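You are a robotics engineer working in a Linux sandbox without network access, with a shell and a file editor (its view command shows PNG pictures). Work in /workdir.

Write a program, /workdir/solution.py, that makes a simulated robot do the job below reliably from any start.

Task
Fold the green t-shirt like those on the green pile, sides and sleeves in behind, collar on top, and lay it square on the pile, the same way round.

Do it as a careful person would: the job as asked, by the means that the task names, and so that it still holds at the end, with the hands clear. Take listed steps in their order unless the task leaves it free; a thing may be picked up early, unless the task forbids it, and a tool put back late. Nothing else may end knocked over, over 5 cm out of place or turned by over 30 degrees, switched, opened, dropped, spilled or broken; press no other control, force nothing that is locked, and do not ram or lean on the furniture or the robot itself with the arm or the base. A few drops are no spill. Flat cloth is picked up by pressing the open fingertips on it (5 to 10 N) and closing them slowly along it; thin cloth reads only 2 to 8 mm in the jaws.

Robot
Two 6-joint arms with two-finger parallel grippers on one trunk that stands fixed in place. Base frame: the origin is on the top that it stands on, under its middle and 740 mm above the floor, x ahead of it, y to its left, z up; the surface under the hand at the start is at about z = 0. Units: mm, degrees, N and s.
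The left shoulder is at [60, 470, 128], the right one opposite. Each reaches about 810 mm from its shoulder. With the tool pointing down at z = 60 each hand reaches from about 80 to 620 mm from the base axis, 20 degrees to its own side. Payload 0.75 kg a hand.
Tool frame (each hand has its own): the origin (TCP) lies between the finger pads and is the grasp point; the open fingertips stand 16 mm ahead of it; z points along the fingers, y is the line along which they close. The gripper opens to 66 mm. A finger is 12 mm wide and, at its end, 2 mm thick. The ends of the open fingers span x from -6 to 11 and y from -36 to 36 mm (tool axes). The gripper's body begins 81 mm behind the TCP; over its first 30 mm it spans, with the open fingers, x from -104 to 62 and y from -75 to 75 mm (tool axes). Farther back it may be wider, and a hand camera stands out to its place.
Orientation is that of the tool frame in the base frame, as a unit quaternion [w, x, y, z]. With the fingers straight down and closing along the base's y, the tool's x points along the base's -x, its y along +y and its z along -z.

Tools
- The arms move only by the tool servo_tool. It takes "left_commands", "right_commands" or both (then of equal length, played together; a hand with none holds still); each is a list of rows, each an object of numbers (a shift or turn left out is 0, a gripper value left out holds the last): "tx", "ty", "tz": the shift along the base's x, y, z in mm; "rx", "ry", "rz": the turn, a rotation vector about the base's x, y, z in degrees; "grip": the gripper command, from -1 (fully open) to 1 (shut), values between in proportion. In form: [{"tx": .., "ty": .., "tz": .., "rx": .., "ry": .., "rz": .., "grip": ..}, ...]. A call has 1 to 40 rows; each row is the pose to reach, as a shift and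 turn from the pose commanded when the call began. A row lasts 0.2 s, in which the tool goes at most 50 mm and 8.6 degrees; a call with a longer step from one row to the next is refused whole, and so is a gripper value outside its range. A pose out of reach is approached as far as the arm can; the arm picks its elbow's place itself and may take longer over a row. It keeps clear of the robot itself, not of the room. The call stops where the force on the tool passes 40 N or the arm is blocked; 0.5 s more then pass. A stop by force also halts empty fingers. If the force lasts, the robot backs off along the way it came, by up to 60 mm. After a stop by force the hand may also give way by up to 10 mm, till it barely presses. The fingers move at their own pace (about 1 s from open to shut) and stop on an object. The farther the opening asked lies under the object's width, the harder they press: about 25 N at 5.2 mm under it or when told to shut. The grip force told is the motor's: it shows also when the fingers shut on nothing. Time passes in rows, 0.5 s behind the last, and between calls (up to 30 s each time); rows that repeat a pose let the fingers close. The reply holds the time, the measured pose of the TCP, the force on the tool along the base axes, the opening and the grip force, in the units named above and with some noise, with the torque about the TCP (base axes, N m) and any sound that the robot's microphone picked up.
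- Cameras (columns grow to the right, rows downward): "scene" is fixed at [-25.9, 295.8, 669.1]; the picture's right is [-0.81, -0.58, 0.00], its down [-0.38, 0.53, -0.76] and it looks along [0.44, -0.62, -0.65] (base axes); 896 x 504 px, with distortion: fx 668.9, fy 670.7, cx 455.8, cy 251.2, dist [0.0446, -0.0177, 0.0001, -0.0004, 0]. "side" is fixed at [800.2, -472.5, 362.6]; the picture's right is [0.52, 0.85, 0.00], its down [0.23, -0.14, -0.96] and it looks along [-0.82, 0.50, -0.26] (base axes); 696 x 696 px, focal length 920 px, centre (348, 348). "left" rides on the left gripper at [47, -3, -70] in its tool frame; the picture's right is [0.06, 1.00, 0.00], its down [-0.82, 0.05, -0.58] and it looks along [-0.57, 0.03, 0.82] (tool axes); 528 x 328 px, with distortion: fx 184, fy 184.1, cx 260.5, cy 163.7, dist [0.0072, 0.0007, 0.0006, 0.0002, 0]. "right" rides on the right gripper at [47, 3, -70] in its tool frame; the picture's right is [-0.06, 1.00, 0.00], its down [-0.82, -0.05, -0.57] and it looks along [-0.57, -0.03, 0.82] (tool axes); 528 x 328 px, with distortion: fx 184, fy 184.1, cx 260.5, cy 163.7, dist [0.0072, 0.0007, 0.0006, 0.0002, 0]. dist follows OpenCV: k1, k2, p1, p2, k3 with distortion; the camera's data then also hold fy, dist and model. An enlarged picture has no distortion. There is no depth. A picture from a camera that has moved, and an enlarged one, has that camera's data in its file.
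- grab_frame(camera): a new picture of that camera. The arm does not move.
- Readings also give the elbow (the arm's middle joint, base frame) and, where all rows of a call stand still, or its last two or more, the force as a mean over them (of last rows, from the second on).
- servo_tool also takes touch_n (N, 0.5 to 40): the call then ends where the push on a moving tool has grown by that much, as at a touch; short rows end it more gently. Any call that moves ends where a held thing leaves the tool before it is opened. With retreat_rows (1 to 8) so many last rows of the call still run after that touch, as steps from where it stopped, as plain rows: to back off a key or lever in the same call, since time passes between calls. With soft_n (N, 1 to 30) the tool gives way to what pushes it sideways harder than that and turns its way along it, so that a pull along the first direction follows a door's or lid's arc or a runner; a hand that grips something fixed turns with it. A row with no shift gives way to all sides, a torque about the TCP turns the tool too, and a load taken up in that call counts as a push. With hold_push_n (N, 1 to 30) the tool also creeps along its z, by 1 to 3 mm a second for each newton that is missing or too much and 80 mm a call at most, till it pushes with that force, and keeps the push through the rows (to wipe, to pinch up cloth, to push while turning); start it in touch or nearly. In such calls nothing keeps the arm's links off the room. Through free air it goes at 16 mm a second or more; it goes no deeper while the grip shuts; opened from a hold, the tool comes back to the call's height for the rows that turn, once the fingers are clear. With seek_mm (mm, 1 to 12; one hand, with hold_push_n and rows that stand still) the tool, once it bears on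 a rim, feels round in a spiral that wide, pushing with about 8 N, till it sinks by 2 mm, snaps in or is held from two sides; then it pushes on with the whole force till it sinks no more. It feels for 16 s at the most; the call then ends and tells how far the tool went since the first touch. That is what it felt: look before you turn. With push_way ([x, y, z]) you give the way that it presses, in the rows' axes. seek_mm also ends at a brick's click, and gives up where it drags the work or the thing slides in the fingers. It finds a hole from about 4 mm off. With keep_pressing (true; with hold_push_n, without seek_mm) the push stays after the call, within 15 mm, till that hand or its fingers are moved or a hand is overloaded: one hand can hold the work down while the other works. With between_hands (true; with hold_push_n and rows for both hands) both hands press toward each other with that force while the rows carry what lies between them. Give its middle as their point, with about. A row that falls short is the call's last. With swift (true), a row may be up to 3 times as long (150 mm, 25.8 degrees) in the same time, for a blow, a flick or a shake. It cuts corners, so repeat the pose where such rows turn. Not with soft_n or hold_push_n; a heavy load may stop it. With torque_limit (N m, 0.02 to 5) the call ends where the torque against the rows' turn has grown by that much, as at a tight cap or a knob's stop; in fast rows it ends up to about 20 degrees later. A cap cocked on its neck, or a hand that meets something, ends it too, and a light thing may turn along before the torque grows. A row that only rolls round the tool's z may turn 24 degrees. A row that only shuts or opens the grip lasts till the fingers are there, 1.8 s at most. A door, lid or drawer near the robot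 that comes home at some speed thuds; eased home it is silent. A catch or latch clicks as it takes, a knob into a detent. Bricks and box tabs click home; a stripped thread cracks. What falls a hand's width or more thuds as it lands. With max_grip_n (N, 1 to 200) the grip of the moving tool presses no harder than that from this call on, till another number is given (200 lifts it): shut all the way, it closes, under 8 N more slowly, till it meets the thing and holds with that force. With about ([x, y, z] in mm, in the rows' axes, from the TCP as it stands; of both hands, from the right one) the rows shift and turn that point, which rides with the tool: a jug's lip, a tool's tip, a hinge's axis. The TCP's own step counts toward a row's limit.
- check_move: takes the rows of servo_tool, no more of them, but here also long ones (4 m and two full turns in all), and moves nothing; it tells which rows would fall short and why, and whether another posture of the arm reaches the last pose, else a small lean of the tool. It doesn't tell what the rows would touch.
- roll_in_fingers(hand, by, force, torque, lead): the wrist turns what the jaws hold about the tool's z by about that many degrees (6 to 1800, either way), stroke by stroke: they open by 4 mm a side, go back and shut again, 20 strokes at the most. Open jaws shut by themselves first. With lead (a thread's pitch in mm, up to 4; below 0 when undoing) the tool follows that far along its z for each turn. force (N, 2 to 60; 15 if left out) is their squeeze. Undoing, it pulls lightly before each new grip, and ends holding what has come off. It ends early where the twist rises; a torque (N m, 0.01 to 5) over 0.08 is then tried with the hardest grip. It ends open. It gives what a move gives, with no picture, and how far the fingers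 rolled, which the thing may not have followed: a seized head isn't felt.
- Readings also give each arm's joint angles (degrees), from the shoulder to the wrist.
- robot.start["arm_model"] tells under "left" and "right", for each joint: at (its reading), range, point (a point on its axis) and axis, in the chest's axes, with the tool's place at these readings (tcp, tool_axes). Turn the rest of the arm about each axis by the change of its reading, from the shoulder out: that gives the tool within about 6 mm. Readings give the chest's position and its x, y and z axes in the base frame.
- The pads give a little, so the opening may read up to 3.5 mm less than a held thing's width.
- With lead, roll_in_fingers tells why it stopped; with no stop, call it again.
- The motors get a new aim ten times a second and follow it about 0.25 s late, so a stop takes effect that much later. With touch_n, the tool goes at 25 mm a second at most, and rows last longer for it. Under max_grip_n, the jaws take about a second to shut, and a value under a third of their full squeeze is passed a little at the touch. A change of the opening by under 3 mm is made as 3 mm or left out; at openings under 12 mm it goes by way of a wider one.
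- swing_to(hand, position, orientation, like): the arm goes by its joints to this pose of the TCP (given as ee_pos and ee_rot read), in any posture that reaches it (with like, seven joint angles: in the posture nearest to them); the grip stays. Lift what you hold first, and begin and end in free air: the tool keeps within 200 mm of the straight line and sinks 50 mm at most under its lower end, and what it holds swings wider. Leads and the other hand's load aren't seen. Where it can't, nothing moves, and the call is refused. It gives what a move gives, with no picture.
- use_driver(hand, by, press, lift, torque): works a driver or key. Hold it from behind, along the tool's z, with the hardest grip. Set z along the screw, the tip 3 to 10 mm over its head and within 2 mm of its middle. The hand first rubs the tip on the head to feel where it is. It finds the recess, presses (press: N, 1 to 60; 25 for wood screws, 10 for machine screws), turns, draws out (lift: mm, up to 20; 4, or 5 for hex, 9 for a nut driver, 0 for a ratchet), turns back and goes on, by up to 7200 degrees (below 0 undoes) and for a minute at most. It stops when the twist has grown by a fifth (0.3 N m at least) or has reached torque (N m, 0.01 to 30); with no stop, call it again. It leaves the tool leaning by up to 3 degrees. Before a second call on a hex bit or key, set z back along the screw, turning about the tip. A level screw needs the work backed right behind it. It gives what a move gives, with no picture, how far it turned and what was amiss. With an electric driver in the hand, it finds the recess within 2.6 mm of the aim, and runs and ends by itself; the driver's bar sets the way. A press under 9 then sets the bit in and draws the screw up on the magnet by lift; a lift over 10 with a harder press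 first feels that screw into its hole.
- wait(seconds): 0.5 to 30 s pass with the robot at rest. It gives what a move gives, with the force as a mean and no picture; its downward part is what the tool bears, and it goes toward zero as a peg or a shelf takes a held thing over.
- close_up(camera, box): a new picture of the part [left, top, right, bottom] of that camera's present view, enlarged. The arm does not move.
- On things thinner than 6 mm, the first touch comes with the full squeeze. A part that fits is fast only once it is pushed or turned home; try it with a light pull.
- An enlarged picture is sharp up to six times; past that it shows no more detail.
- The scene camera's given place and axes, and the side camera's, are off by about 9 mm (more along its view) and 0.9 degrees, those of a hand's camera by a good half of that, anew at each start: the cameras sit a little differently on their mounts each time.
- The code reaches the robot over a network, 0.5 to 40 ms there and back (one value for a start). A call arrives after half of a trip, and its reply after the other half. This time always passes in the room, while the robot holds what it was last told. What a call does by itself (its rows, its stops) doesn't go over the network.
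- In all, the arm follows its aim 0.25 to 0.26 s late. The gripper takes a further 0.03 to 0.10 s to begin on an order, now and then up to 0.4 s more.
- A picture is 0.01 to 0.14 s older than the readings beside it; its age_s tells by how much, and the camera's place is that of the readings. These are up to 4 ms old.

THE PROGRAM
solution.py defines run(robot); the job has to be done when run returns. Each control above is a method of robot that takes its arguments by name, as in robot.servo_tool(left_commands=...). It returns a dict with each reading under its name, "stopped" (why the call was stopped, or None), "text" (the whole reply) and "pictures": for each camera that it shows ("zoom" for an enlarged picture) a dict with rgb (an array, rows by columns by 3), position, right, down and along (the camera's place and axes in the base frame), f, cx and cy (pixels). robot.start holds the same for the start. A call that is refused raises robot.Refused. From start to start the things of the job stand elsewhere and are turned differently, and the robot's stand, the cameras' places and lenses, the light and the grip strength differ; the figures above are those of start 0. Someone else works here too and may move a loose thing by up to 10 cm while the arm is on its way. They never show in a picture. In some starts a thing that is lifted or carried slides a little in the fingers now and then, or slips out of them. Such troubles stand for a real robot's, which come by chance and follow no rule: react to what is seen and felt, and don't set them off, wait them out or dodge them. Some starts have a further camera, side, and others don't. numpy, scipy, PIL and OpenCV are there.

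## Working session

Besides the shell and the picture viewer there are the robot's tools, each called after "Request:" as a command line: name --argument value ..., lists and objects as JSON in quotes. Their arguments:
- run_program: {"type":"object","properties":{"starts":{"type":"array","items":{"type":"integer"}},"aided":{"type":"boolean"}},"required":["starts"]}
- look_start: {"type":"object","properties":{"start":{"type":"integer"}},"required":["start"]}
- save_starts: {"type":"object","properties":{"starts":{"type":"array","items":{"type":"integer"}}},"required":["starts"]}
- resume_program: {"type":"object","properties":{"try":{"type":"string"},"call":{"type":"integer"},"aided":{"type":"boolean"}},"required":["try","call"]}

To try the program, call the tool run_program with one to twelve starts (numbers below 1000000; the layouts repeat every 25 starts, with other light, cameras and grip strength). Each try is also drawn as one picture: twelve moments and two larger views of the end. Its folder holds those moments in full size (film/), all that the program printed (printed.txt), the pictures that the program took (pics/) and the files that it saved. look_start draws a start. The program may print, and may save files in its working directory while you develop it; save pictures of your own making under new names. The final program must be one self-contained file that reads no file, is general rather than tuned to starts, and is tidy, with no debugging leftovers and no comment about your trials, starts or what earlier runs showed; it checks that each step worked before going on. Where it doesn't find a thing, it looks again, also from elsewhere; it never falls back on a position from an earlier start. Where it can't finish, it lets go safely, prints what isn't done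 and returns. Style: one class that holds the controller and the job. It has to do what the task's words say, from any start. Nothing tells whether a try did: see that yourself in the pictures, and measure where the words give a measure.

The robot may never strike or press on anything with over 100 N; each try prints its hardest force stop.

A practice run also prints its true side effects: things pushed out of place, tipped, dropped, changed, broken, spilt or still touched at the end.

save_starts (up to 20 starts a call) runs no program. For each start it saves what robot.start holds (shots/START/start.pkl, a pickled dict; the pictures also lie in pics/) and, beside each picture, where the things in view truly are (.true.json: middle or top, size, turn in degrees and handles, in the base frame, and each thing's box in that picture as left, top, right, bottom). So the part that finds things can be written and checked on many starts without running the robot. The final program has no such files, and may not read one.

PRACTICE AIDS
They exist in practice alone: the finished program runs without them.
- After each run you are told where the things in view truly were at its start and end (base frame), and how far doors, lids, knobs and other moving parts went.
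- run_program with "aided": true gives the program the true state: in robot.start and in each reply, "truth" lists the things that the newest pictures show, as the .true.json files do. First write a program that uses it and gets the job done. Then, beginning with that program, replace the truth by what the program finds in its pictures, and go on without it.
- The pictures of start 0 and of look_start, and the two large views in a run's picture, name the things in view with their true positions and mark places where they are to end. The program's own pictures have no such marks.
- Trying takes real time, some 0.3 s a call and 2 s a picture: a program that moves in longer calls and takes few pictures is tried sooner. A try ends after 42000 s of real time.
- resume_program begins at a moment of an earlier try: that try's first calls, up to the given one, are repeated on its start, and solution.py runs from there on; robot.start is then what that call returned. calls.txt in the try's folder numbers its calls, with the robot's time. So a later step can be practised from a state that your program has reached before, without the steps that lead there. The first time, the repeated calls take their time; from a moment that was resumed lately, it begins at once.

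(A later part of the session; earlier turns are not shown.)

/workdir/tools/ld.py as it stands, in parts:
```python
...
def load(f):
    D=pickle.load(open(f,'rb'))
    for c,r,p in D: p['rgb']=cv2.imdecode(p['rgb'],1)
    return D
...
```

View /workdir/view/a.jpg

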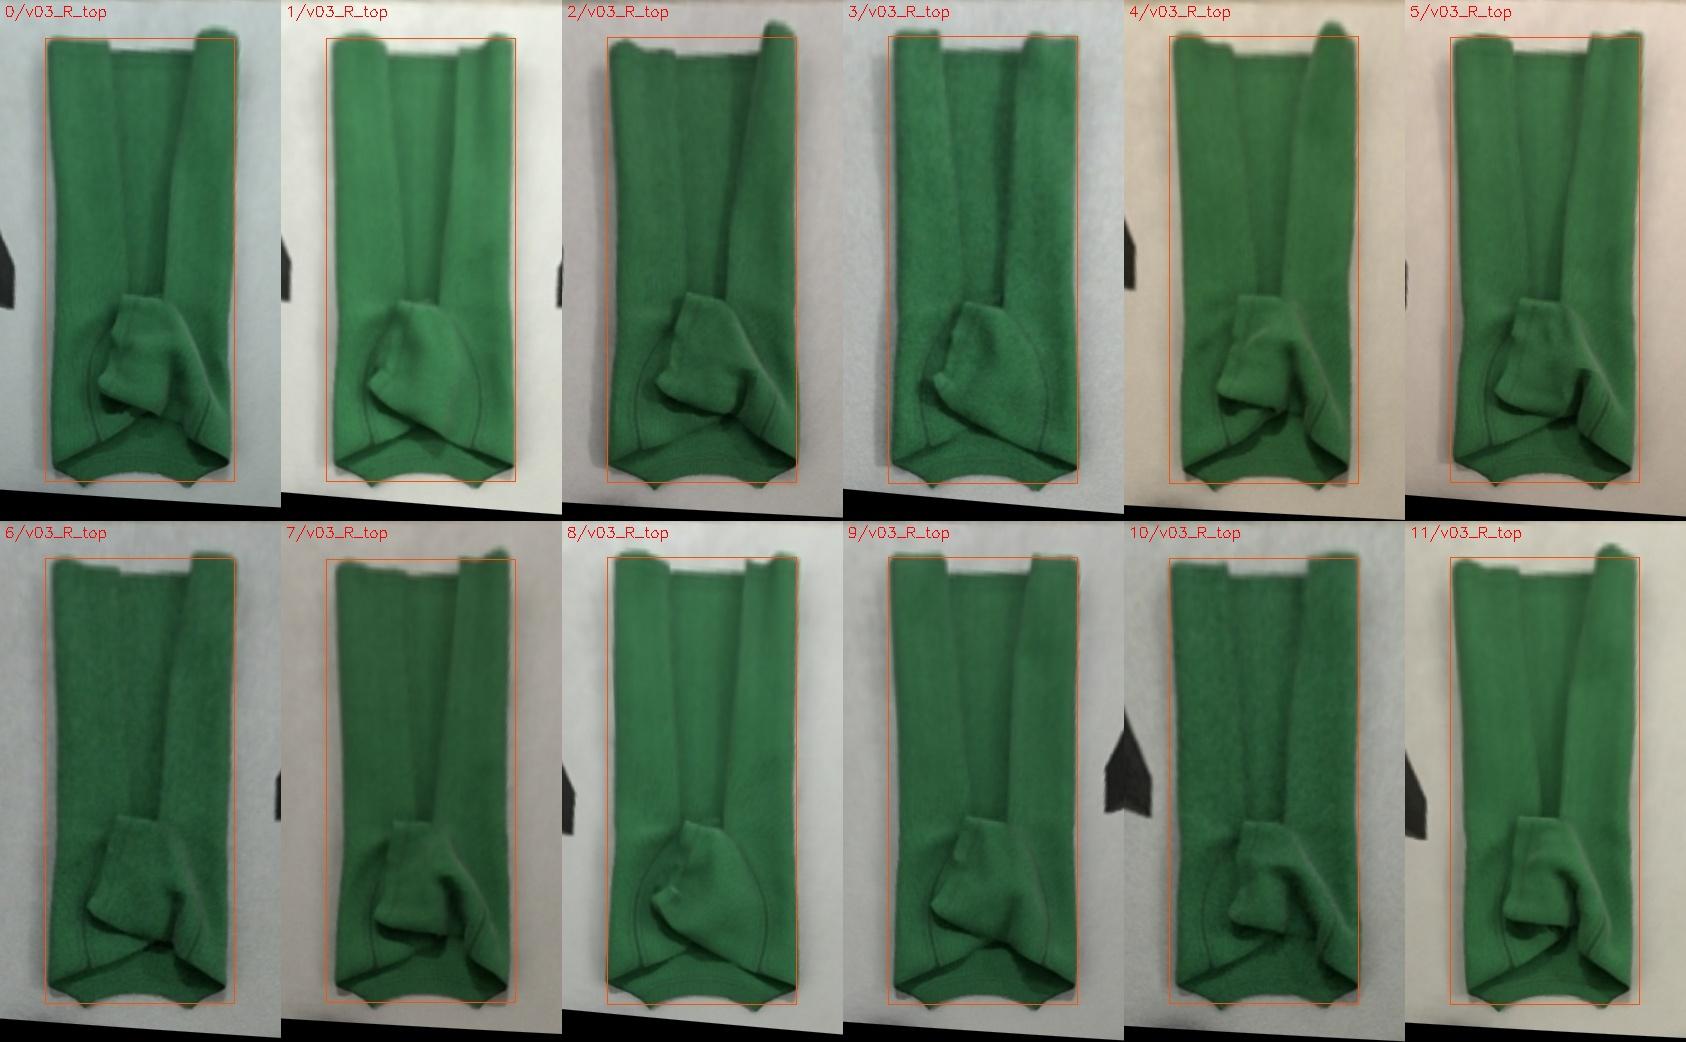

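View /workdir/view/b.jpg

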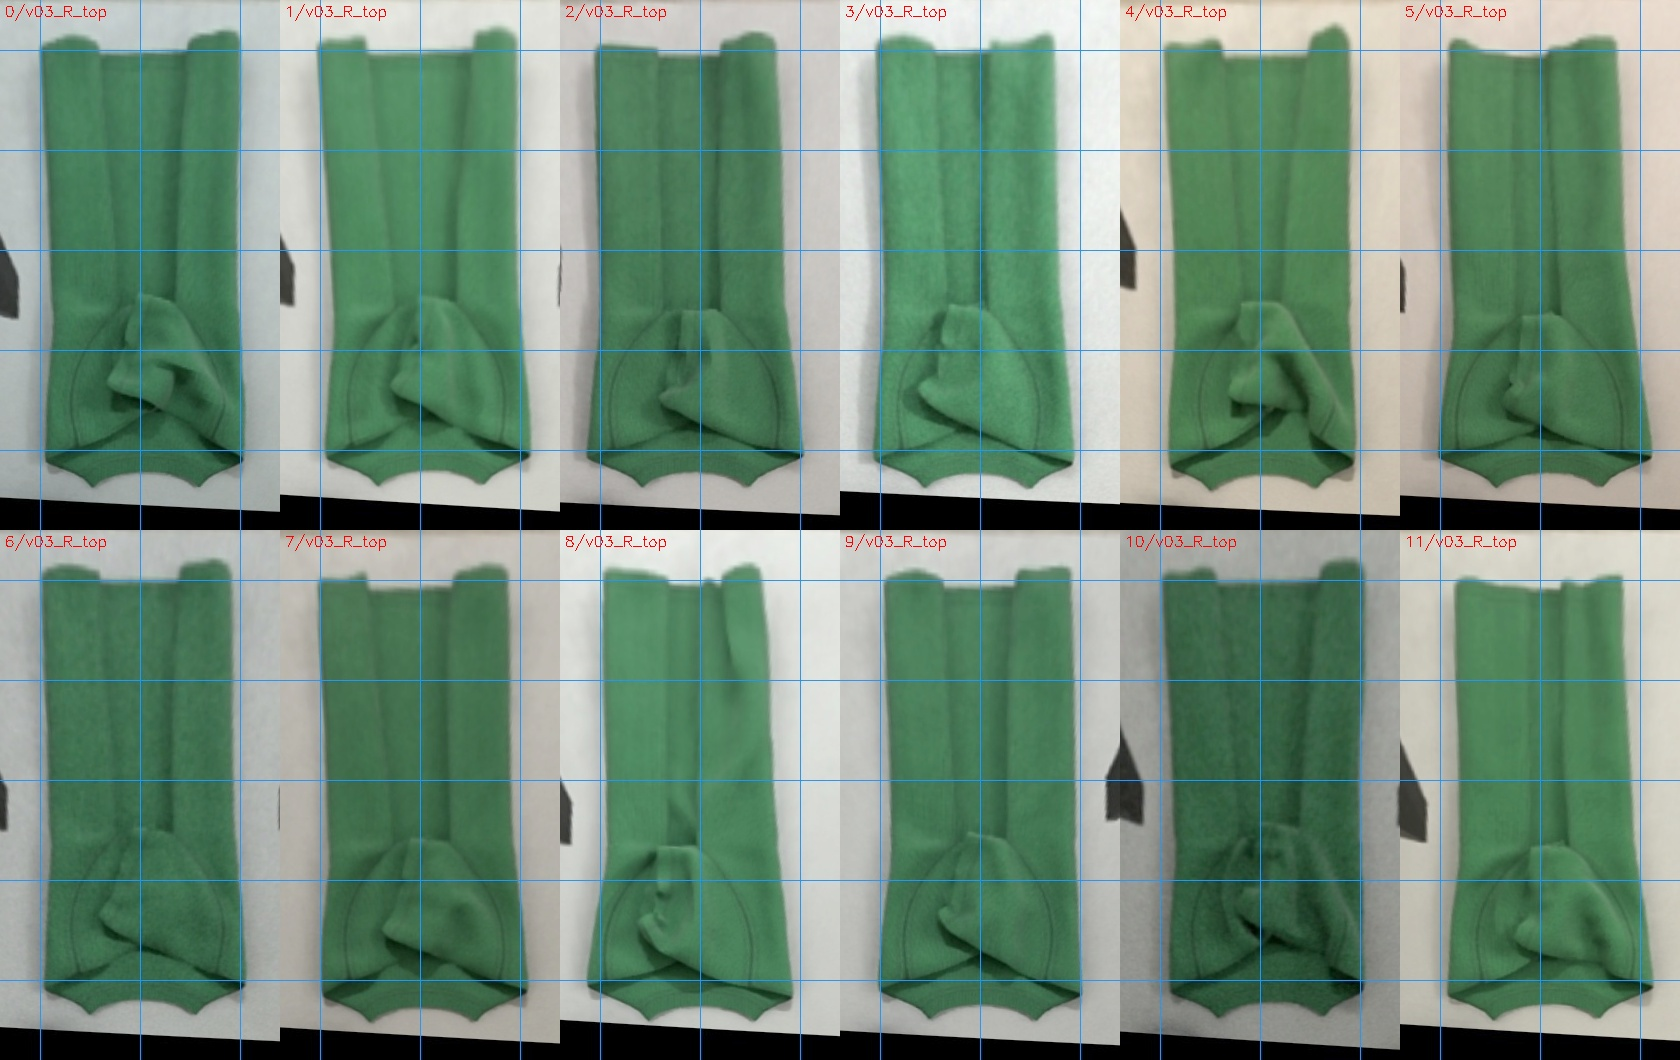

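```bash
cd /workdir && for i in 0 1 2 3 4 5 6 7 8 9 10 11; do echo "== $i"; grep -h "PILE\|BOX pile\|BOX on\|BOX end" runs/015_start$i/log.txt | cut -c1-220; done
```

```text
== 0
BOX pile [387.9 280.1] -8.0 L 220.0 W 175.0 fill 0.752 top 38.1648763238703
  PILE pile [([387.0, 282.0, 31.0], -10.0, [189.0, 229.0, 21.0]), ([391.0, 295.0, 10.0], -13.0, [189.0, 229.0, 21.0])]
BOX pile [387.9 280.1] -8.0 L 220.0 W 175.0 fill 0.751 top 38.1648763238703
  PILE pile [([387.0, 282.0, 31.0], -10.0, [189.0, 229.0, 21.0]), ([391.0, 295.0, 10.0], -13.0, [189.0, 229.0, 21.0])]
BOX pile [387.3 146.2] 5.0 L 218.5 W 174.1 fill 0.752 top 38.1648763238703
  PILE pile [([387.0, 149.0, 31.0], 4.0, [189.0, 229.0, 21.0]), ([385.0, 153.0, 10.0], 1.0, [189.0, 229.0, 21.0])]
BOX on [387.8 146.4] 10.0 L 230.6 W 198.2 fill 0.86 top 38.1648763238703
  PILE on [([387.0, 149.0, 31.0], 4.0, [189.0, 229.0, 21.0]), ([385.0, 153.0, 10.0], 1.0, [189.0, 229.0, 21.0])]
BOX end [405.3 281. ] -2.5 L 231.8 W 196.2 fill 0.87 top 38.1648763238703
  PILE end [([405.0, 284.0, 31.0], -10.0, [189.0, 229.0, 21.0]), ([405.0, 293.0, 10.0], -12.0, [189.0, 229.0, 21.0])]
== 1
BOX pile [373.2 284.5] 16.5 L 215.5 W 175.1 fill 0.739 top 40.9756731091746
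  PILE pile [([374.0, 284.0, 31.0], 17.0, [189.0, 229.0, 21.0]), ([372.0, 287.0, 10.0], 14.0, [189.0, 229.0, 21.0])]
== 2
BOX pile [245.3 275.6] -3.5 L 222.4 W 177.0 fill 0.749 top 35.31083885215588
  PILE pile [([246.0, 270.0, 31.0], -5.0, [189.0, 229.0, 21.0]), ([248.0, 283.0, 10.0], -7.0, [189.0, 229.0, 21.0])]
BOX pile [244.7 275.2] -4.0 L 221.9 W 175.0 fill 0.757 top 35.31083885215588
  PILE pile [([246.0, 270.0, 31.0], -5.0, [189.0, 229.0, 21.0]), ([248.0, 283.0, 10.0], -7.0, [189.0, 229.0, 21.0])]
BOX pile [246.8 141.5] 5.0 L 220.5 W 175.9 fill 0.746 top 35.31083885215588
  PILE pile [([245.0, 136.0, 31.0], 3.0, [189.0, 229.0, 21.0]), ([244.0, 141.0, 10.0], 1.0, [189.0, 229.0, 21.0])]
BOX on [243.1 105.7] 6.0 L 264.2 W 205.9 fill 0.826 top 35.31083885215588
  PILE on [([232.0, 118.0, 31.0], 9.0, [189.0, 229.0, 21.0]), ([236.0, 127.0, 10.0], 4.0, [189.0, 229.0, 21.0])]
BOX end [256.5 266.7] -8.0 L 268.3 W 205.5 fill 0.82 top 35.31083885215588
  PILE end [([253.0, 282.0, 31.0], -4.0, [189.0, 229.0, 21.0]), ([257.0, 282.0, 10.0], -5.0, [189.0, 229.0, 21.0])]
== 3
BOX pile [354.7 250.3] 4.5 L 222.3 W 181.0 fill 0.738 top 34.92535721388696
  PILE pile [([350.0, 247.0, 31.0], 4.0, [189.0, 229.0, 21.0]), ([348.0, 253.0, 10.0], 2.0, [189.0, 229.0, 21.0])]
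BOX pile [355. 250.] 3.5 L 222.3 W 181.0 fill 0.737 top 34.92535721388696
  PILE pile [([350.0, 247.0, 31.0], 4.0, [189.0, 229.0, 21.0]), ([348.0, 253.0, 10.0], 2.0, [189.0, 229.0, 21.0])]
BOX pile [355.6 147.4] 5.0 L 221.3 W 178.1 fill 0.742 top 34.92535721388696
  PILE pile [([351.0, 145.0, 31.0], 4.0, [189.0, 229.0, 21.0]), ([349.0, 149.0, 10.0], 2.0, [189.0, 229.0, 21.0])]
BOX on [275.3  64.4] -43.0 L 246.7 W 334.2 fill 0.627 top 34.92535721388696
  PILE on [([351.0, 145.0, 31.0], 4.0, [189.0, 229.0, 21.0]), ([349.0, 149.0, 10.0], 2.0, [189.0, 229.0, 21.0])]
BOX end [346.6 254.3] 4.5 L 209.3 W 168.1 fill 0.736 top 34.92535721388696
  PILE end [([345.0, 252.0, 31.0], 3.0, [189.0, 229.0, 21.0]), ([344.0, 256.0, 10.0], 1.0, [189.0, 229.0, 21.0])]
== 4
BOX pile [353.9 368.2] 0.0 L 220.0 W 173.0 fill 0.753 top 37.37662664453431
  PILE pile [([358.0, 368.0, 31.0], 0.0, [189.0, 229.0, 21.0]), ([359.0, 377.0, 10.0], -3.0, [189.0, 229.0, 21.0])]
BOX pile [353.9 368.2] 0.0 L 220.0 W 173.0 fill 0.748 top 37.37662664453431
  PILE pile [([358.0, 368.0, 31.0], 0.0, [189.0, 229.0, 21.0]), ([359.0, 377.0, 10.0], -3.0, [189.0, 229.0, 21.0])]
BOX pile [351.2 140.9] 4.5 L 218.8 W 171.7 fill 0.747 top 37.37662664453431
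  PILE pile [([354.0, 141.0, 31.0], 3.0, [189.0, 229.0, 21.0]), ([354.0, 146.0, 10.0], 0.0, [189.0, 229.0, 21.0])]
BOX on [344.1 119.2] 11.5 L 229.8 W 184.6 fill 0.878 top 37.37662664453431
  PILE on [([343.0, 122.0, 31.0], 6.0, [189.0, 229.0, 21.0]), ([341.0, 124.0, 10.0], 4.0, [189.0, 229.0, 21.0])]
BOX end [349.1 372.6] -1.0 L 231.5 W 184.1 fill 0.879 top 37.37662664453431
  PILE end [([350.0, 375.0, 31.0], -5.0, [189.0, 229.0, 21.0]), ([350.0, 378.0, 10.0], -4.0, [189.0, 229.0, 21.0])]
== 5
BOX pile [364.3 377.8] 4.5 L 216.0 W 171.0 fill 0.746 top 41.681514856895994
  PILE pile [([359.0, 378.0, 31.0], 3.0, [189.0, 229.0, 21.0]), ([358.0, 385.0, 10.0], 1.0, [189.0, 229.0, 21.0])]
BOX pile [364.2 378. ] 5.5 L 217.3 W 171.1 fill 0.743 top 41.681514856895994
  PILE pile [([359.0, 378.0, 31.0], 3.0, [189.0, 229.0, 21.0]), ([358.0, 385.0, 10.0], 1.0, [189.0, 229.0, 21.0])]
BOX pile [363.5 143.5] 4.5 L 215.0 W 173.4 fill 0.731 top 41.681514856895994
  PILE pile [([360.0, 145.0, 31.0], 4.0, [189.0, 229.0, 21.0]), ([359.0, 148.0, 10.0], 2.0, [189.0, 229.0, 21.0])]
BOX on [306.9 139.1] 4.5 L 108.0 W 165.0 fill 0.888 top 41.681514856895994
  PILE on [([360.0, 145.0, 31.0], 4.0, [189.0, 229.0, 21.0]), ([359.0, 148.0, 10.0], 2.0, [189.0, 229.0, 21.0])]
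BOX end [344.7 381.1] 4.5 L 203.4 W 161.1 fill 0.743 top 41.681514856895994
  PILE end [([342.0, 383.0, 31.0], 4.0, [189.0, 229.0, 21.0]), ([340.0, 386.0, 10.0], 3.0, [189.0, 229.0, 21.0])]
== 6
BOX pile [319.5 310.6] 26.5 L 216.4 W 176.0 fill 0.753 top 39.1555426324656
  PILE pile [([317.0, 309.0, 31.0], 25.0, [189.0, 229.0, 21.0]), ([315.0, 319.0, 10.0], 23.0, [189.0, 229.0, 21.0])]
BOX pile [319.5 310.5] 25.5 L 218.0 W 175.0 fill 0.748 top 39.1555426324656
  PILE pile [([317.0, 309.0, 31.0], 25.0, [189.0, 229.0, 21.0]), ([315.0, 319.0, 10.0], 23.0, [189.0, 229.0, 21.0])]
BOX pile [280.1 153. ] -3.0 L 217.7 W 177.0 fill 0.737 top 39.1555426324656
  PILE pile [([277.0, 153.0, 31.0], -4.0, [189.0, 229.0, 21.0]), ([279.0, 162.0, 10.0], -6.0, [189.0, 229.0, 21.0])]
BOX on [276.1 153.2] -3.0 L 208.0 W 163.0 fill 0.747 top 39.1555426324656
  PILE on [([277.0, 153.0, 31.0], -4.0, [189.0, 229.0, 21.0]), ([279.0, 162.0, 10.0], -6.0, [189.0, 229.0, 21.0])]
BOX end [253.4 287.7] 26.5 L 207.2 W 165.2 fill 0.748 top 39.1555426324656
  PILE end [([255.0, 287.0, 31.0], 24.0, [189.0, 229.0, 21.0]), ([253.0, 295.0, 10.0], 22.0, [189.0, 229.0, 21.0])]
== 7
BOX pile [346.5 387.3] -7.5 L 219.4 W 173.0 fill 0.753 top 38.77641847303887
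  PILE pile [([355.0, 386.0, 31.0], -9.0, [189.0, 229.0, 21.0]), ([358.0, 399.0, 10.0], -12.0, [189.0, 229.0, 21.0])]
BOX pile [346.5 387.3] -7.5 L 220.0 W 171.0 fill 0.758 top 38.77641847303887
  PILE pile [([355.0, 386.0, 31.0], -9.0, [189.0, 229.0, 21.0]), ([358.0, 399.0, 10.0], -12.0, [189.0, 229.0, 21.0])]
BOX pile [347.7 144.4] 3.0 L 219.2 W 175.5 fill 0.74 top 38.77641847303887
  PILE pile [([355.0, 142.0, 31.0], 2.0, [189.0, 229.0, 21.0]), ([355.0, 146.0, 10.0], 0.0, [189.0, 229.0, 21.0])]
== 8
BOX pile [347.4 353.6] 24.0 L 217.8 W 174.0 fill 0.751 top 39.741269319102344
  PILE pile [([349.0, 352.0, 31.0], 23.0, [189.0, 229.0, 21.0]), ([346.0, 361.0, 10.0], 21.0, [189.0, 229.0, 21.0])]
BOX pile [347.2 353.8] 22.5 L 217.9 W 175.1 fill 0.748 top 39.741269319102344
  PILE pile [([349.0, 352.0, 31.0], 23.0, [189.0, 229.0, 21.0]), ([346.0, 361.0, 10.0], 21.0, [189.0, 229.0, 21.0])]
BOX pile [281.  159.4] -13.5 L 218.1 W 175.1 fill 0.746 top 39.741269319102344
  PILE pile [([282.0, 158.0, 31.0], -14.0, [189.0, 229.0, 21.0]), ([284.0, 167.0, 10.0], -16.0, [189.0, 229.0, 21.0])]
BOX on [276.2 160.5] -13.5 L 206.0 W 163.0 fill 0.759 top 39.741269319102344
  PILE on [([282.0, 158.0, 31.0], -14.0, [189.0, 229.0, 21.0]), ([284.0, 167.0, 10.0], -16.0, [189.0, 229.0, 21.0])]
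BOX end [258.3 324.9] 23.5 L 208.0 W 166.0 fill 0.737 top 39.741269319102344
  PILE end [([264.0, 324.0, 31.0], 22.0, [189.0, 229.0, 21.0]), ([262.0, 331.0, 10.0], 20.0, [189.0, 229.0, 21.0])]
== 9
BOX pile [275.4 287.9] -16.0 L 218.3 W 173.0 fill 0.754 top 39.51250605487202
  PILE pile [([271.0, 291.0, 31.0], -16.0, [189.0, 229.0, 21.0]), ([276.0, 298.0, 10.0], -19.0, [189.0, 229.0, 21.0])]
BOX pile [274.4 288.1] -16.0 L 218.0 W 173.0 fill 0.758 top 39.51250605487202
  PILE pile [([271.0, 291.0, 31.0], -16.0, [189.0, 229.0, 21.0]), ([276.0, 298.0, 10.0], -19.0, [189.0, 229.0, 21.0])]
BOX pile [298.4 141.3] -0.5 L 219.1 W 173.0 fill 0.753 top 39.51250605487202
  PILE pile [([298.0, 144.0, 31.0], -1.0, [189.0, 229.0, 21.0]), ([299.0, 154.0, 10.0], -5.0, [189.0, 229.0, 21.0])]
BOX on [294.4 141.2] -1.5 L 205.8 W 163.0 fill 0.752 top 39.51250605487202
  PILE on [([298.0, 144.0, 31.0], -1.0, [189.0, 229.0, 21.0]), ([299.0, 154.0, 10.0], -5.0, [189.0, 229.0, 21.0])]
BOX end [321.2 279.1] -18.0 L 206.4 W 163.0 fill 0.755 top 39.51250605487202
  PILE end [([323.0, 281.0, 31.0], -19.0, [189.0, 229.0, 21.0]), ([327.0, 285.0, 10.0], -20.0, [189.0, 229.0, 21.0])]
== 10
BOX pile [393.8 283.7] 9.5 L 219.8 W 175.2 fill 0.751 top 34.49434456323186
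  PILE pile [([384.0, 286.0, 31.0], 8.0, [189.0, 229.0, 21.0]), ([382.0, 289.0, 10.0], 6.0, [189.0, 229.0, 21.0])]
BOX pile [393.1 284.1] 8.5 L 220.3 W 177.0 fill 0.746 top 34.49434456323186
  PILE pile [([384.0, 286.0, 31.0], 8.0, [189.0, 229.0, 21.0]), ([382.0, 289.0, 10.0], 6.0, [189.0, 229.0, 21.0])]
BOX pile [394.4 143.7] 5.0 L 219.3 W 174.1 fill 0.755 top 34.49434456323186
  PILE pile [([387.0, 147.0, 31.0], 4.0, [189.0, 229.0, 21.0]), ([385.0, 152.0, 10.0], 1.0, [189.0, 229.0, 21.0])]
BOX on [405.6 146.7] -1.0 L 243.0 W 199.2 fill 0.762 top 34.49434456323186
  PILE on [([387.0, 147.0, 31.0], 4.0, [189.0, 229.0, 21.0]), ([385.0, 152.0, 10.0], 1.0, [189.0, 229.0, 21.0])]
BOX end [403.1 277.2] 6.5 L 241.1 W 205.2 fill 0.822 top 34.49434456323186
  PILE end [([380.0, 285.0, 31.0], 7.0, [189.0, 229.0, 21.0]), ([381.0, 239.0, 10.0], 5.0, [189.0, 229.0, 21.0])]
== 11
BOX pile [308.6 343.6] 2.5 L 218.0 W 173.0 fill 0.758 top 38.75124039254953
  PILE pile [([305.0, 344.0, 31.0], 2.0, [189.0, 229.0, 21.0]), ([306.0, 352.0, 10.0], 0.0, [189.0, 229.0, 21.0])]
BOX pile [308.6 343.6] 2.5 L 220.0 W 173.0 fill 0.756 top 38.75124039254953
  PILE pile [([305.0, 344.0, 31.0], 2.0, [189.0, 229.0, 21.0]), ([306.0, 352.0, 10.0], 0.0, [189.0, 229.0, 21.0])]
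BOX pile [304.5 141.2] 1.5 L 218.1 W 173.2 fill 0.751 top 38.75124039254953
  PILE pile [([304.0, 143.0, 31.0], 3.0, [189.0, 229.0, 21.0]), ([303.0, 148.0, 10.0], 1.0, [189.0, 229.0, 21.0])]
BOX on [317.1 140.4] -1.5 L 244.7 W 183.5 fill 0.829 top 38.75124039254953
  PILE on [([304.0, 143.0, 31.0], 3.0, [189.0, 229.0, 21.0]), ([303.0, 148.0, 10.0], 1.0, [189.0, 229.0, 21.0])]
BOX end [323.  344.4] -4.0 L 245.6 W 184.5 fill 0.822 top 38.75124039254953
  PILE end [([307.0, 346.0, 31.0], 0.0, [189.0, 229.0, 21.0]), ([307.0, 350.0, 10.0], -1.0, [189.0, 229.0, 21.0])]
```

```bash
cd /workdir && grep -v "stops so far" runs/015_start8/log.txt | cut -c1-230 | tail -75
```

```text
BOX R [291. -94.] 0.8 L 447.2 W 179.2 fill 0.983 top 39.741269319102344
  widths [190.2 186.2 186.2 180.2 176.2 176.2 176.2 176.2 178.2 180.1 180.2 180.2 178.2]
  TRUTH R [[508.0, -57.0, 9.0], [504.0, -136.0, 8.0], [164.0, -54.0, 27.0], [167.0, -119.0, 20.0]] [79.0, -99.0, 2.0] 27.0
t=97.8 n=12 r want [ 308.1 -243.8  150.    90.     0.    20. ] err [-6.4 -3.7 15.   0.3 -2.7 -0.5] F [0.0, 1.2, 1.6] w 66.1 0.2 
t=101.1 n=14 l want [515.1 -26.8  28.  -89.2   0.4 -33. ] err [-1.2  2.2 -5.1  0.  -0.4 -0.6] F [1.1, -0.6, 2.1] w 38.1 0.0 
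t=101.1 n=14 r want [ 516.9 -157.8   28.    90.8   -0.3   26. ] err [ 0.1  2.6 -4.  -0.  -0.5 -0.2] F [0.9, 0.2, 1.6] w 38.1 0.1 
t=102.0 n=2 l want [515.1 -26.8   6.  -89.2   0.4 -33. ] err [-0.3 -0.   5.8  0.  -0.3 -0.7] F [2.0, -1.0, 8.0] w 38.1 1.2 
t=102.0 n=2 r want [ 516.9 -157.8    6.    90.8   -0.3   26. ] err [0.  2.8 2.3 0.1 0.2 0.8] F [1.8, 0.9, 8.4] w 38.4 0.8 
t=104.7 n=10 l want [499.1 -27.    6.  -89.2   0.4 -33. ] err [ 1.9 -3.8  6.   0.2  0.4 -1.3] F [6.6, -4.1, 7.5] w 2.0 24.3 
t=104.7 n=10 r want [ 500.9 -158.1    6.    90.8   -0.3   26. ] err [ 4.4  2.8  1.8 -0.2  0.8  1.5] F [5.4, 2.2, 8.1] w 1.7 25.4 
t=108.6 n=16 l want [106.6 -29.8  18.  -89.2 -11.7 -25.2] err [ 0.8 -3.2  6.1 -0.3  0.4 -0.1] F [-0.4, -0.6, 1.9] w 2.0 25.2 
t=108.6 n=16 r want [ 108.3 -160.9   18.    90.8  -12.3   24.8] err [ 4.2  0.1  8.1 -0.1  0.5  0.6] F [1.5, -0.1, 0.6] w 1.7 25.2 
t=110.7 n=6 l want [ 84.6 -30.1  34.  -89.2 -11.7 -25.2] err [-0.  -0.  -6.7 -0.1  0.4  0.8] F [0.4, -6.1, -2.2] w 35.8 0.1 
t=110.7 n=6 r want [  86.3 -161.2   34.    90.8  -12.3   24.8] err [ 2.9 -0.   2.  -0.1  0.7 -0.1] F [1.7, 3.4, -2.0] w 35.6 0.0 
t=111.7 n=2 l want [ 84.6 -30.1  84.  -89.2 -11.7 -25.2] err [-3.4  4.7 -4.9 -0.2 -0.4  1.2] F [1.4, -0.4, -2.5] w 35.8 0.0 
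t=111.7 n=2 r want [  86.3 -161.2   84.    90.8  -12.3   24.8] err [-3.5 -4.5 -3.9  0.2 -0.6 -0.6] F [0.0, -0.3, -2.7] w 35.6 0.0 
t=115.0 n=14 l want [300. 400. 280. -20.   0.   0.] err [ 5.6 -9.1 10.8 -0.1  1.2 -0.4] F [-0.8, -1.3, -2.8] w 35.8 0.0 
t=115.0 n=14 r want [ 200. -200.  150.   60.    0.    0.] err [-0.8  1.8  4.9  0.9  0.7  0.3] F [-1.2, -2.5, -0.8] w 35.6 0.1 
t=117.1 n=8 r want [131.3 -96.2 249.    0.8 -10.   -0.1] err [ 5.6  0.2 -1.8 -0.4  0.9 -1.2] F [-1.5, -4.5, -2.2] w 65.5 0.0 
BOX H [181.9 -89.4] 3.8 L 232.8 W 189.5 fill 0.948 top 39.741269319102344
  TRUTH H [[100.0, -61.0, 14.0], [130.0, -142.0, 10.0], [153.0, -55.0, 17.0], [166.0, -122.0, 17.0]] [77.0, -103.0, 2.0] 47.0
t=119.9 n=6 r want [115.6 -93.8  35.    3.8   0.    0. ] err [-0.  -0.1  2.7 -0.2 -0.4  0.5] F [0.3, -0.3, 2.3] w 65.5 0.1 
t=120.8 n=2 r want [115.6 -93.8  12.    3.8   0.    0. ] err [0.7 0.2 0.9 0.3 0.3 0.1] F [1.8, 0.6, 2.3] w 65.5 0.0 
t=121.9 n=3 r want [115.6 -93.8  12.    3.8   0.    0. ] err [ 0.7  0.  -5.1  0.2  0.4  0.1] F [0.3, 0.7, 1.5] w 65.5 0.1 
t=127.2 n=24 r want [ 376.3 -169.2    5.9  182.     0.     0. ] err [-3.4 -4.1 -1.8 -0.5 -0.9 -1.3] F [-3.7, -3.7, 1.2] w 65.5 0.1 
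t=128.3 n=3 r want [ 376.3 -169.2  100.   182.     0.     0. ] err [ -1.7   0.2 -13.5   0.2  -1.   -1. ] F [0.9, -0.5, -2.2] w 65.5 0.1 
t=133.6 n=24 r want [ 262. -175.  245.    0.  -10.    0.] err [ 5.8  5.2  4.5  1.1 -3.  -3.6] F [0.2, -0.1, -2.3] w 65.5 0.0 
t=136.2 n=5 r want [ 240.2 -140.9  245.   -29.    -8.7    4.8] err [ 1.  -0.7  3.5  0.2  1.2 -0.7] F [3.0, 4.0, 2.7] w 65.5 0.1 
BOX S [ 282.2 -166.1] -28.0 L 227.8 W 193.1 fill 0.965 top 39.741269319102344
  TRUTH S [[338.0, -242.0, 7.0], [371.0, -138.0, 10.0], [297.0, -216.0, 16.0], [322.0, -150.0, 15.0]] [381.0, -218.0, 2.0] 46.0
t=139.1 n=7 r want [ 300. -420.  280.   20.    0.    0.] err [-1.1  4.   2.9 -0.2 -2.4  1.4] F [0.7, 0.0, -1.5] w 65.5 0.0 
t=140.8 n=6 l want [303.6 334.1 268.7  24.   -9.1  -4.1] err [-4.3  4.2  0.9 -0.6  0.   1.1] F [-3.0, 2.0, -2.9] w 65.8 0.2 
BOX pile [347.2 353.8] 22.5 L 217.9 W 175.1 fill 0.748 top 39.741269319102344
  TRUTH pile [[338.0, -242.0, 7.0], [371.0, -138.0, 10.0], [297.0, -216.0, 16.0], [322.0, -150.0, 15.0]] [381.0, -218.0, 2.0] 46.0
  PILE pile [([349.0, 352.0, 31.0], 23.0, [189.0, 229.0, 21.0]), ([346.0, 361.0, 10.0], 21.0, [189.0, 229.0, 21.0])]
t=145.2 n=14 l want [369.2 495.   70.  -67.5   5.7 -13.9] err [-3.1 -2.8  5.   0.  -1.  -0.5] F [1.3, -0.8, 0.7] w 65.8 0.1 
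t=146.3 n=3 l want [369.2 495.    9.  -67.5   5.7 -13.9] err [ 0.8 -0.1 -1.5 -0.2 -0.3 -0.3] F [0.7, 0.4, 1.4] w 65.8 0.1 
t=149.6 n=14 l want [369.2 235.    9.  -90.   -0.  -15. ] err [10.6 29.  -4.8  3.4  0.4  0.9] F [-1.7, 11.3, 4.1] w 65.2 0.1 
t=150.9 n=4 l want [369.2 282.  130.  -90.   -0.  -15. ] err [-13.8 -27.7 -10.6  -3.7  -2.2  -0.2] F [-0.7, -0.5, -2.2] w 65.8 0.1 
t=154.1 n=13 l want [299.2 145.  268.7   0.  -10.    0. ] err [ 6.9  0.5  7.3 -0.6  0.4  3.1] F [-4.9, 5.0, -3.9] w 65.8 0.1 
t=156.1 n=2 l want [236.6 172.1 268.7 -14.5  -9.7   2.5] err [ 2.4 -4.1 -1.5  0.8 -0.6  0.3] F [2.8, -4.6, 3.2] w 65.8 0.1 
BOX pile [281.  159.4] -13.5 L 218.1 W 175.1 fill 0.746 top 39.741269319102344
  TRUTH pile [[338.0, -242.0, 7.0], [371.0, -138.0, 10.0], [297.0, -216.0, 16.0], [322.0, -150.0, 15.0]] [381.0, -218.0, 2.0] 46.0
  PILE pile [([282.0, 158.0, 31.0], -14.0, [189.0, 229.0, 21.0]), ([284.0, 167.0, 10.0], -16.0, [189.0, 229.0, 21.0])]
t=159.9 n=11 l want [ 382.9 -117.2   48.6  -28.    -8.8  -32.6] err [-7.2  7.9 -4.5 -0.2 -0.1  0.2] F [-4.5, 5.5, 0.7] w 61.9 0.0 
t=159.9 n=11 r want [ 299.4 -274.2   48.6  -28.    13.1   24.7] err [-2.1 -6.3  5.9 -0.2  1.  -1.3] F [0.4, 0.6, 2.5] w 61.6 0.1 
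t=160.8 n=3 l want [ 382.9 -117.2   18.6  -28.   -13.1  -24.7] err [-3.3  3.5 12.9 -0.3  2.2 -4.5] F [-3.3, 5.2, 0.0] w 61.9 0.0 
t=160.8 n=3 r want [ 299.4 -274.2   18.6  -28.    13.1   24.7] err [-0.2 -0.1  9.8 -0.5  0.5 -0.6] F [0.3, 0.7, 1.9] w 61.6 0.1 
   TEXT left hand out of reach, approached as far as the arm can: row 2 (row 2: joint 2 at its end (1 is at the shoulder); short by 7.0 mm and 2.0 degrees)
t=163.1 n=15 l want [ 371.2 -139.     5.6  -28.   -13.1  -24.7] err [ 6.4 20.1  7.9 -0.2  2.3 -4.5] F [0.0, 0.5, 1.3] w 31.4 0.1 stopped in row 9 (right hand): the force on the tool passed its limit at 49 N (the reading
t=163.1 n=15 r want [ 311.  -252.3    5.6  -28.    13.1   24.7] err [ -9.4 -17.2   2.6  -0.6   0.4  -0.2] F [0.9, 1.1, 0.4] w 29.7 0.5 stopped in row 9 (right hand): the force on the tool passed its limit at 49 N (the reading
t=168.5 n=24 l want [ 416.2  212.3  244.5 -103.5  -16.8  -70. ] err [ 3.5 -7.  15.2  0.1 -2.  -0.7] F [6.0, -1.3, -0.3] w 31.4 0.0 
t=168.5 n=24 r want [377.4  50.8 244.5  76.5  16.8  70. ] err [ 4.2 -2.5 -5.2 -0.3 -0.5 -0.9] F [-3.2, -3.7, -1.7] w 29.7 0.1 
  TRUTH hang [[338.0, -243.0, 6.0], [370.0, -139.0, 9.0], [297.0, -216.0, 16.0], [322.0, -150.0, 15.0]] [381.0, -219.0, 2.0] 46.0
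t=172.2 n=16 l want [ 236.3  255.5   55.7 -181.5   -7.9  -32.8] err [19.  -6.6 43.2 11.2 -3.3 -4. ] F [3.6, -1.1, 0.6] w 31.4 0.0 
t=172.2 n=16 r want [197.5  94.   55.7 154.5   7.9  32.8] err [11.8 -7.3  8.3 -6.4 -0.3  1.2] F [-0.2, -5.5, 0.0] w 29.7 0.1 
  TRUTH laid [[338.0, -243.0, 6.0], [370.0, -139.0, 9.0], [297.0, -216.0, 16.0], [322.0, -150.0, 15.0]] [381.0, -219.0, 2.0] 46.0
t=173.9 n=7 l want [ 250.3  313.9  125.7 -181.5   -7.9  -32.8] err [  2.4 -52.7 -21.8  10.5  -4.1  -3.3] F [1.2, -0.5, -1.9] w 35.8 0.0 
t=173.9 n=7 r want [183.5  35.6 125.7 154.5   7.9  32.8] err [ 21.   35.1 -60.9  -5.6  -0.6   0.5] F [1.4, 5.8, -1.7] w 36.1 0.0 
t=178.8 n=22 r want [ 300. -420.  280.   20.    0.    0.] err [-0.4  4.7  9.3  0.8 -0.6 -2.5] F [0.6, 0.2, -2.6] w 66.1 0.1 
t=178.8 n=22 l want [320. 300. 220. -90.   0.   0.] err [ 4.   2.4  1.4 -0.6 -0.   1.7] F [-3.6, 3.1, -1.9] w 65.8 0.0 
t=181.4 n=10 l want [234.3 170.6 288.7 -13.5  -9.7   2.3] err [ 0.7 -2.  -1.  -0.4  0.7  1.7] F [-2.5, 4.1, -3.3] w 65.8 0.1 
BOX on [276.2 160.5] -13.5 L 206.0 W 163.0 fill 0.759 top 39.741269319102344
  TRUTH on [[338.0, -243.0, 6.0], [370.0, -139.0, 9.0], [297.0, -216.0, 16.0], [322.0, -150.0, 15.0]] [381.0, -219.0, 2.0] 46.0
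  PILE on [([282.0, 158.0, 31.0], -14.0, [189.0, 229.0, 21.0]), ([284.0, 167.0, 10.0], -16.0, [189.0, 229.0, 21.0])]
t=185.7 n=14 l want [ 263.    38.2   70.  -103.5    5.8   24.3] err [ 0.8  1.2  1.1  0.2 -1.4 -0.1] F [1.0, 0.0, 0.9] w 65.8 0.0 
t=186.8 n=3 l want [ 263.    38.2    9.  -103.5    5.8   24.3] err [-0.2 -1.7  0.2  0.  -0.4  0.2] F [0.2, -1.3, 1.5] w 65.8 0.0 
t=190.6 n=16 l want [335.6 251.6   9.  -67.5  -9.6  23.1] err [-6.1 -2.5 -5.7  0.1 -0.6  0.9] F [3.1, -4.6, -0.5] w 65.8 0.1 
t=192.1 n=5 l want [315.5 192.3 130.  -67.5  -9.6  23.1] err [ 1.9  2.1 -7.   0.6 -0.6  0.8] F [0.1, 0.4, -1.6] w 65.8 0.0 
t=195.0 n=12 l want [302.8 335.4 288.7  22.5  -9.2  -3.8] err [ 4.8 -3.5  6.4 -0.9  0.3  2.5] F [0.8, -0.2, -2.0] w 65.8 0.1 
t=196.9 n=2 l want [225.7 309.7 288.7  23.5  -9.2  -4. ] err [ 1.  -0.7  7.3  0.3  1.  -0.1] F [2.7, -2.0, 2.2] w 65.8 0.0 
BOX end [258.3 324.9] 23.5 L 208.0 W 166.0 fill 0.737 top 39.741269319102344
  TRUTH end [[338.0, -243.0, 6.0], [370.0, -139.0, 9.0], [297.0, -216.0, 16.0], [322.0, -150.0, 15.0]] [381.0, -219.0, 2.0] 46.0
  PILE end [([264.0, 324.0, 31.0], 22.0, [189.0, 229.0, 21.0]), ([262.0, 331.0, 10.0], 20.0, [189.0, 229.0, 21.0])]
t=199.7 n=6 l want [300. 400. 280. -20.   0.   0.] err [-4.3  1.1  2.   0.2 -0.4 -1. ] F [0.6, -0.3, 2.6] w 65.8 0.1 
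```

```bash
cd /workdir && ls shots | head -40; ls shots/0 shots/0/pics; python - <<'E'
import json,glob
for n in range(25):
    seen={}
    for f in glob.glob(f'shots/{n}/pics/*.true.json'):
        d=json.load(open(f))
        if n==0 and 'scene' in f: print(json.dumps(d)[:1500])
        for t in (d if isinstance(d,list) else d.get('things',d.get('truth',[]))):
            seen[t['name']]=t
    print(n,[(k,v.get('centre'),v.get('yaw',0)-90) for k,v in seen.items() if k!='green t-shirt'])
E
```

```text
0
1
10
11
12
13
14
15
16
17
18
19
2
20
21
22
23
24
3
4
5
6
7
8
9
shots/0:
pics
start.pkl

shots/0/pics:
000_left.json
000_left.png
000_left.true.json
000_right.json
000_right.png
000_right.true.json
000_scene.json
000_scene.png
000_scene.true.json
000_side.json
000_side.png
000_side.true.json
{"time_s": 0.0, "things": [{"name": "green t-shirt", "centre": [279.0, -100.0, 2.0], "corners": [[164.0, 153.0, 3.0], [164.0, -352.0, 3.0], [511.0, -266.0, 2.0], [510.0, 67.0, 2.0]], "top_z": 8.0, "own_corners": [[510.0, 67.0, 2.0], [511.0, -266.0, 2.0], [164.0, -352.0, 3.0], [164.0, 153.0, 3.0]], "lies_open": 1.0, "neck": [76.0, -100.0, 2.0], "box": [209, 246, 632, 508]}, {"name": "folded green t-shirt", "centre": [387.0, 282.0, 31.0], "size": [189.0, 229.0, 21.0], "yaw": 80.0, "tilt": 0, "foot_top_z": [21.0, 42.0]}, {"name": "folded green t-shirt", "centre": [391.0, 295.0, 10.0], "size": [189.0, 229.0, 21.0], "yaw": 77.0, "tilt": 0, "foot_top_z": [-2.0, 22.0]}]}
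0 [('folded green t-shirt', [391.0, 295.0, 10.0], -13.0)]
1 [('folded green t-shirt', [372.0, 287.0, 10.0], 14.0)]
2 [('folded green t-shirt', [249.0, 282.0, 10.0], -7.0)]
3 [('folded green t-shirt', [348.0, 253.0, 10.0], 2.0)]
4 [('folded green t-shirt', [360.0, 377.0, 10.0], -2.0)]
5 [('folded green t-shirt', [358.0, 385.0, 10.0], 1.0)]
6 [('folded green t-shirt', [315.0, 319.0, 10.0], 23.0)]
7 [('folded green t-shirt', [360.0, 399.0, 10.0], -11.0)]
8 [('folded green t-shirt', [346.0, 361.0, 10.0], 21.0)]
9 [('folded green t-shirt', [276.0, 298.0, 10.0], -19.0)]
10 [('folded green t-shirt', [382.0, 289.0, 10.0], 6.0)]
11 [('folded green t-shirt', [306.0, 352.0, 10.0], 0.0)]
12 [('folded green t-shirt', [386.0, 246.0, 10.0], 10.0)]
13 [('folded green t-shirt', [301.0, 388.0, 10.0], -20.0)]
14 [('folded green t-shirt', [315.0, 277.0, 10.0], -5.0)]
15 [('folded green t-shirt', [292.0, 337.0, 10.0], -18.0)]
16 [('folded green t-shirt', [374.0, 336.0, 10.0], 16.0)]
17 [('folded green t-shirt', [358.0, 311.0, 10.0], 3.0)]
18 [('folded green t-shirt', [397.0, 294.0, 10.0], 4.0)]
19 [('folded green t-shirt', [357.0, 354.0, 10.0], -35.0)]
20 [('folded green t-shirt', [322.0, 271.0, 10.0], -6.0)]
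21 [('folded green t-shirt', [265.0, 292.0, 10.0], -13.0)]
22 [('folded green t-shirt', [338.0, 307.0, 10.0], 0.0)]
23 [('folded green t-shirt', [329.0, 327.0, 10.0], -18.0)]
24 [('folded green t-shirt', [385.0, 255.0, 10.0], -12.0)]
```

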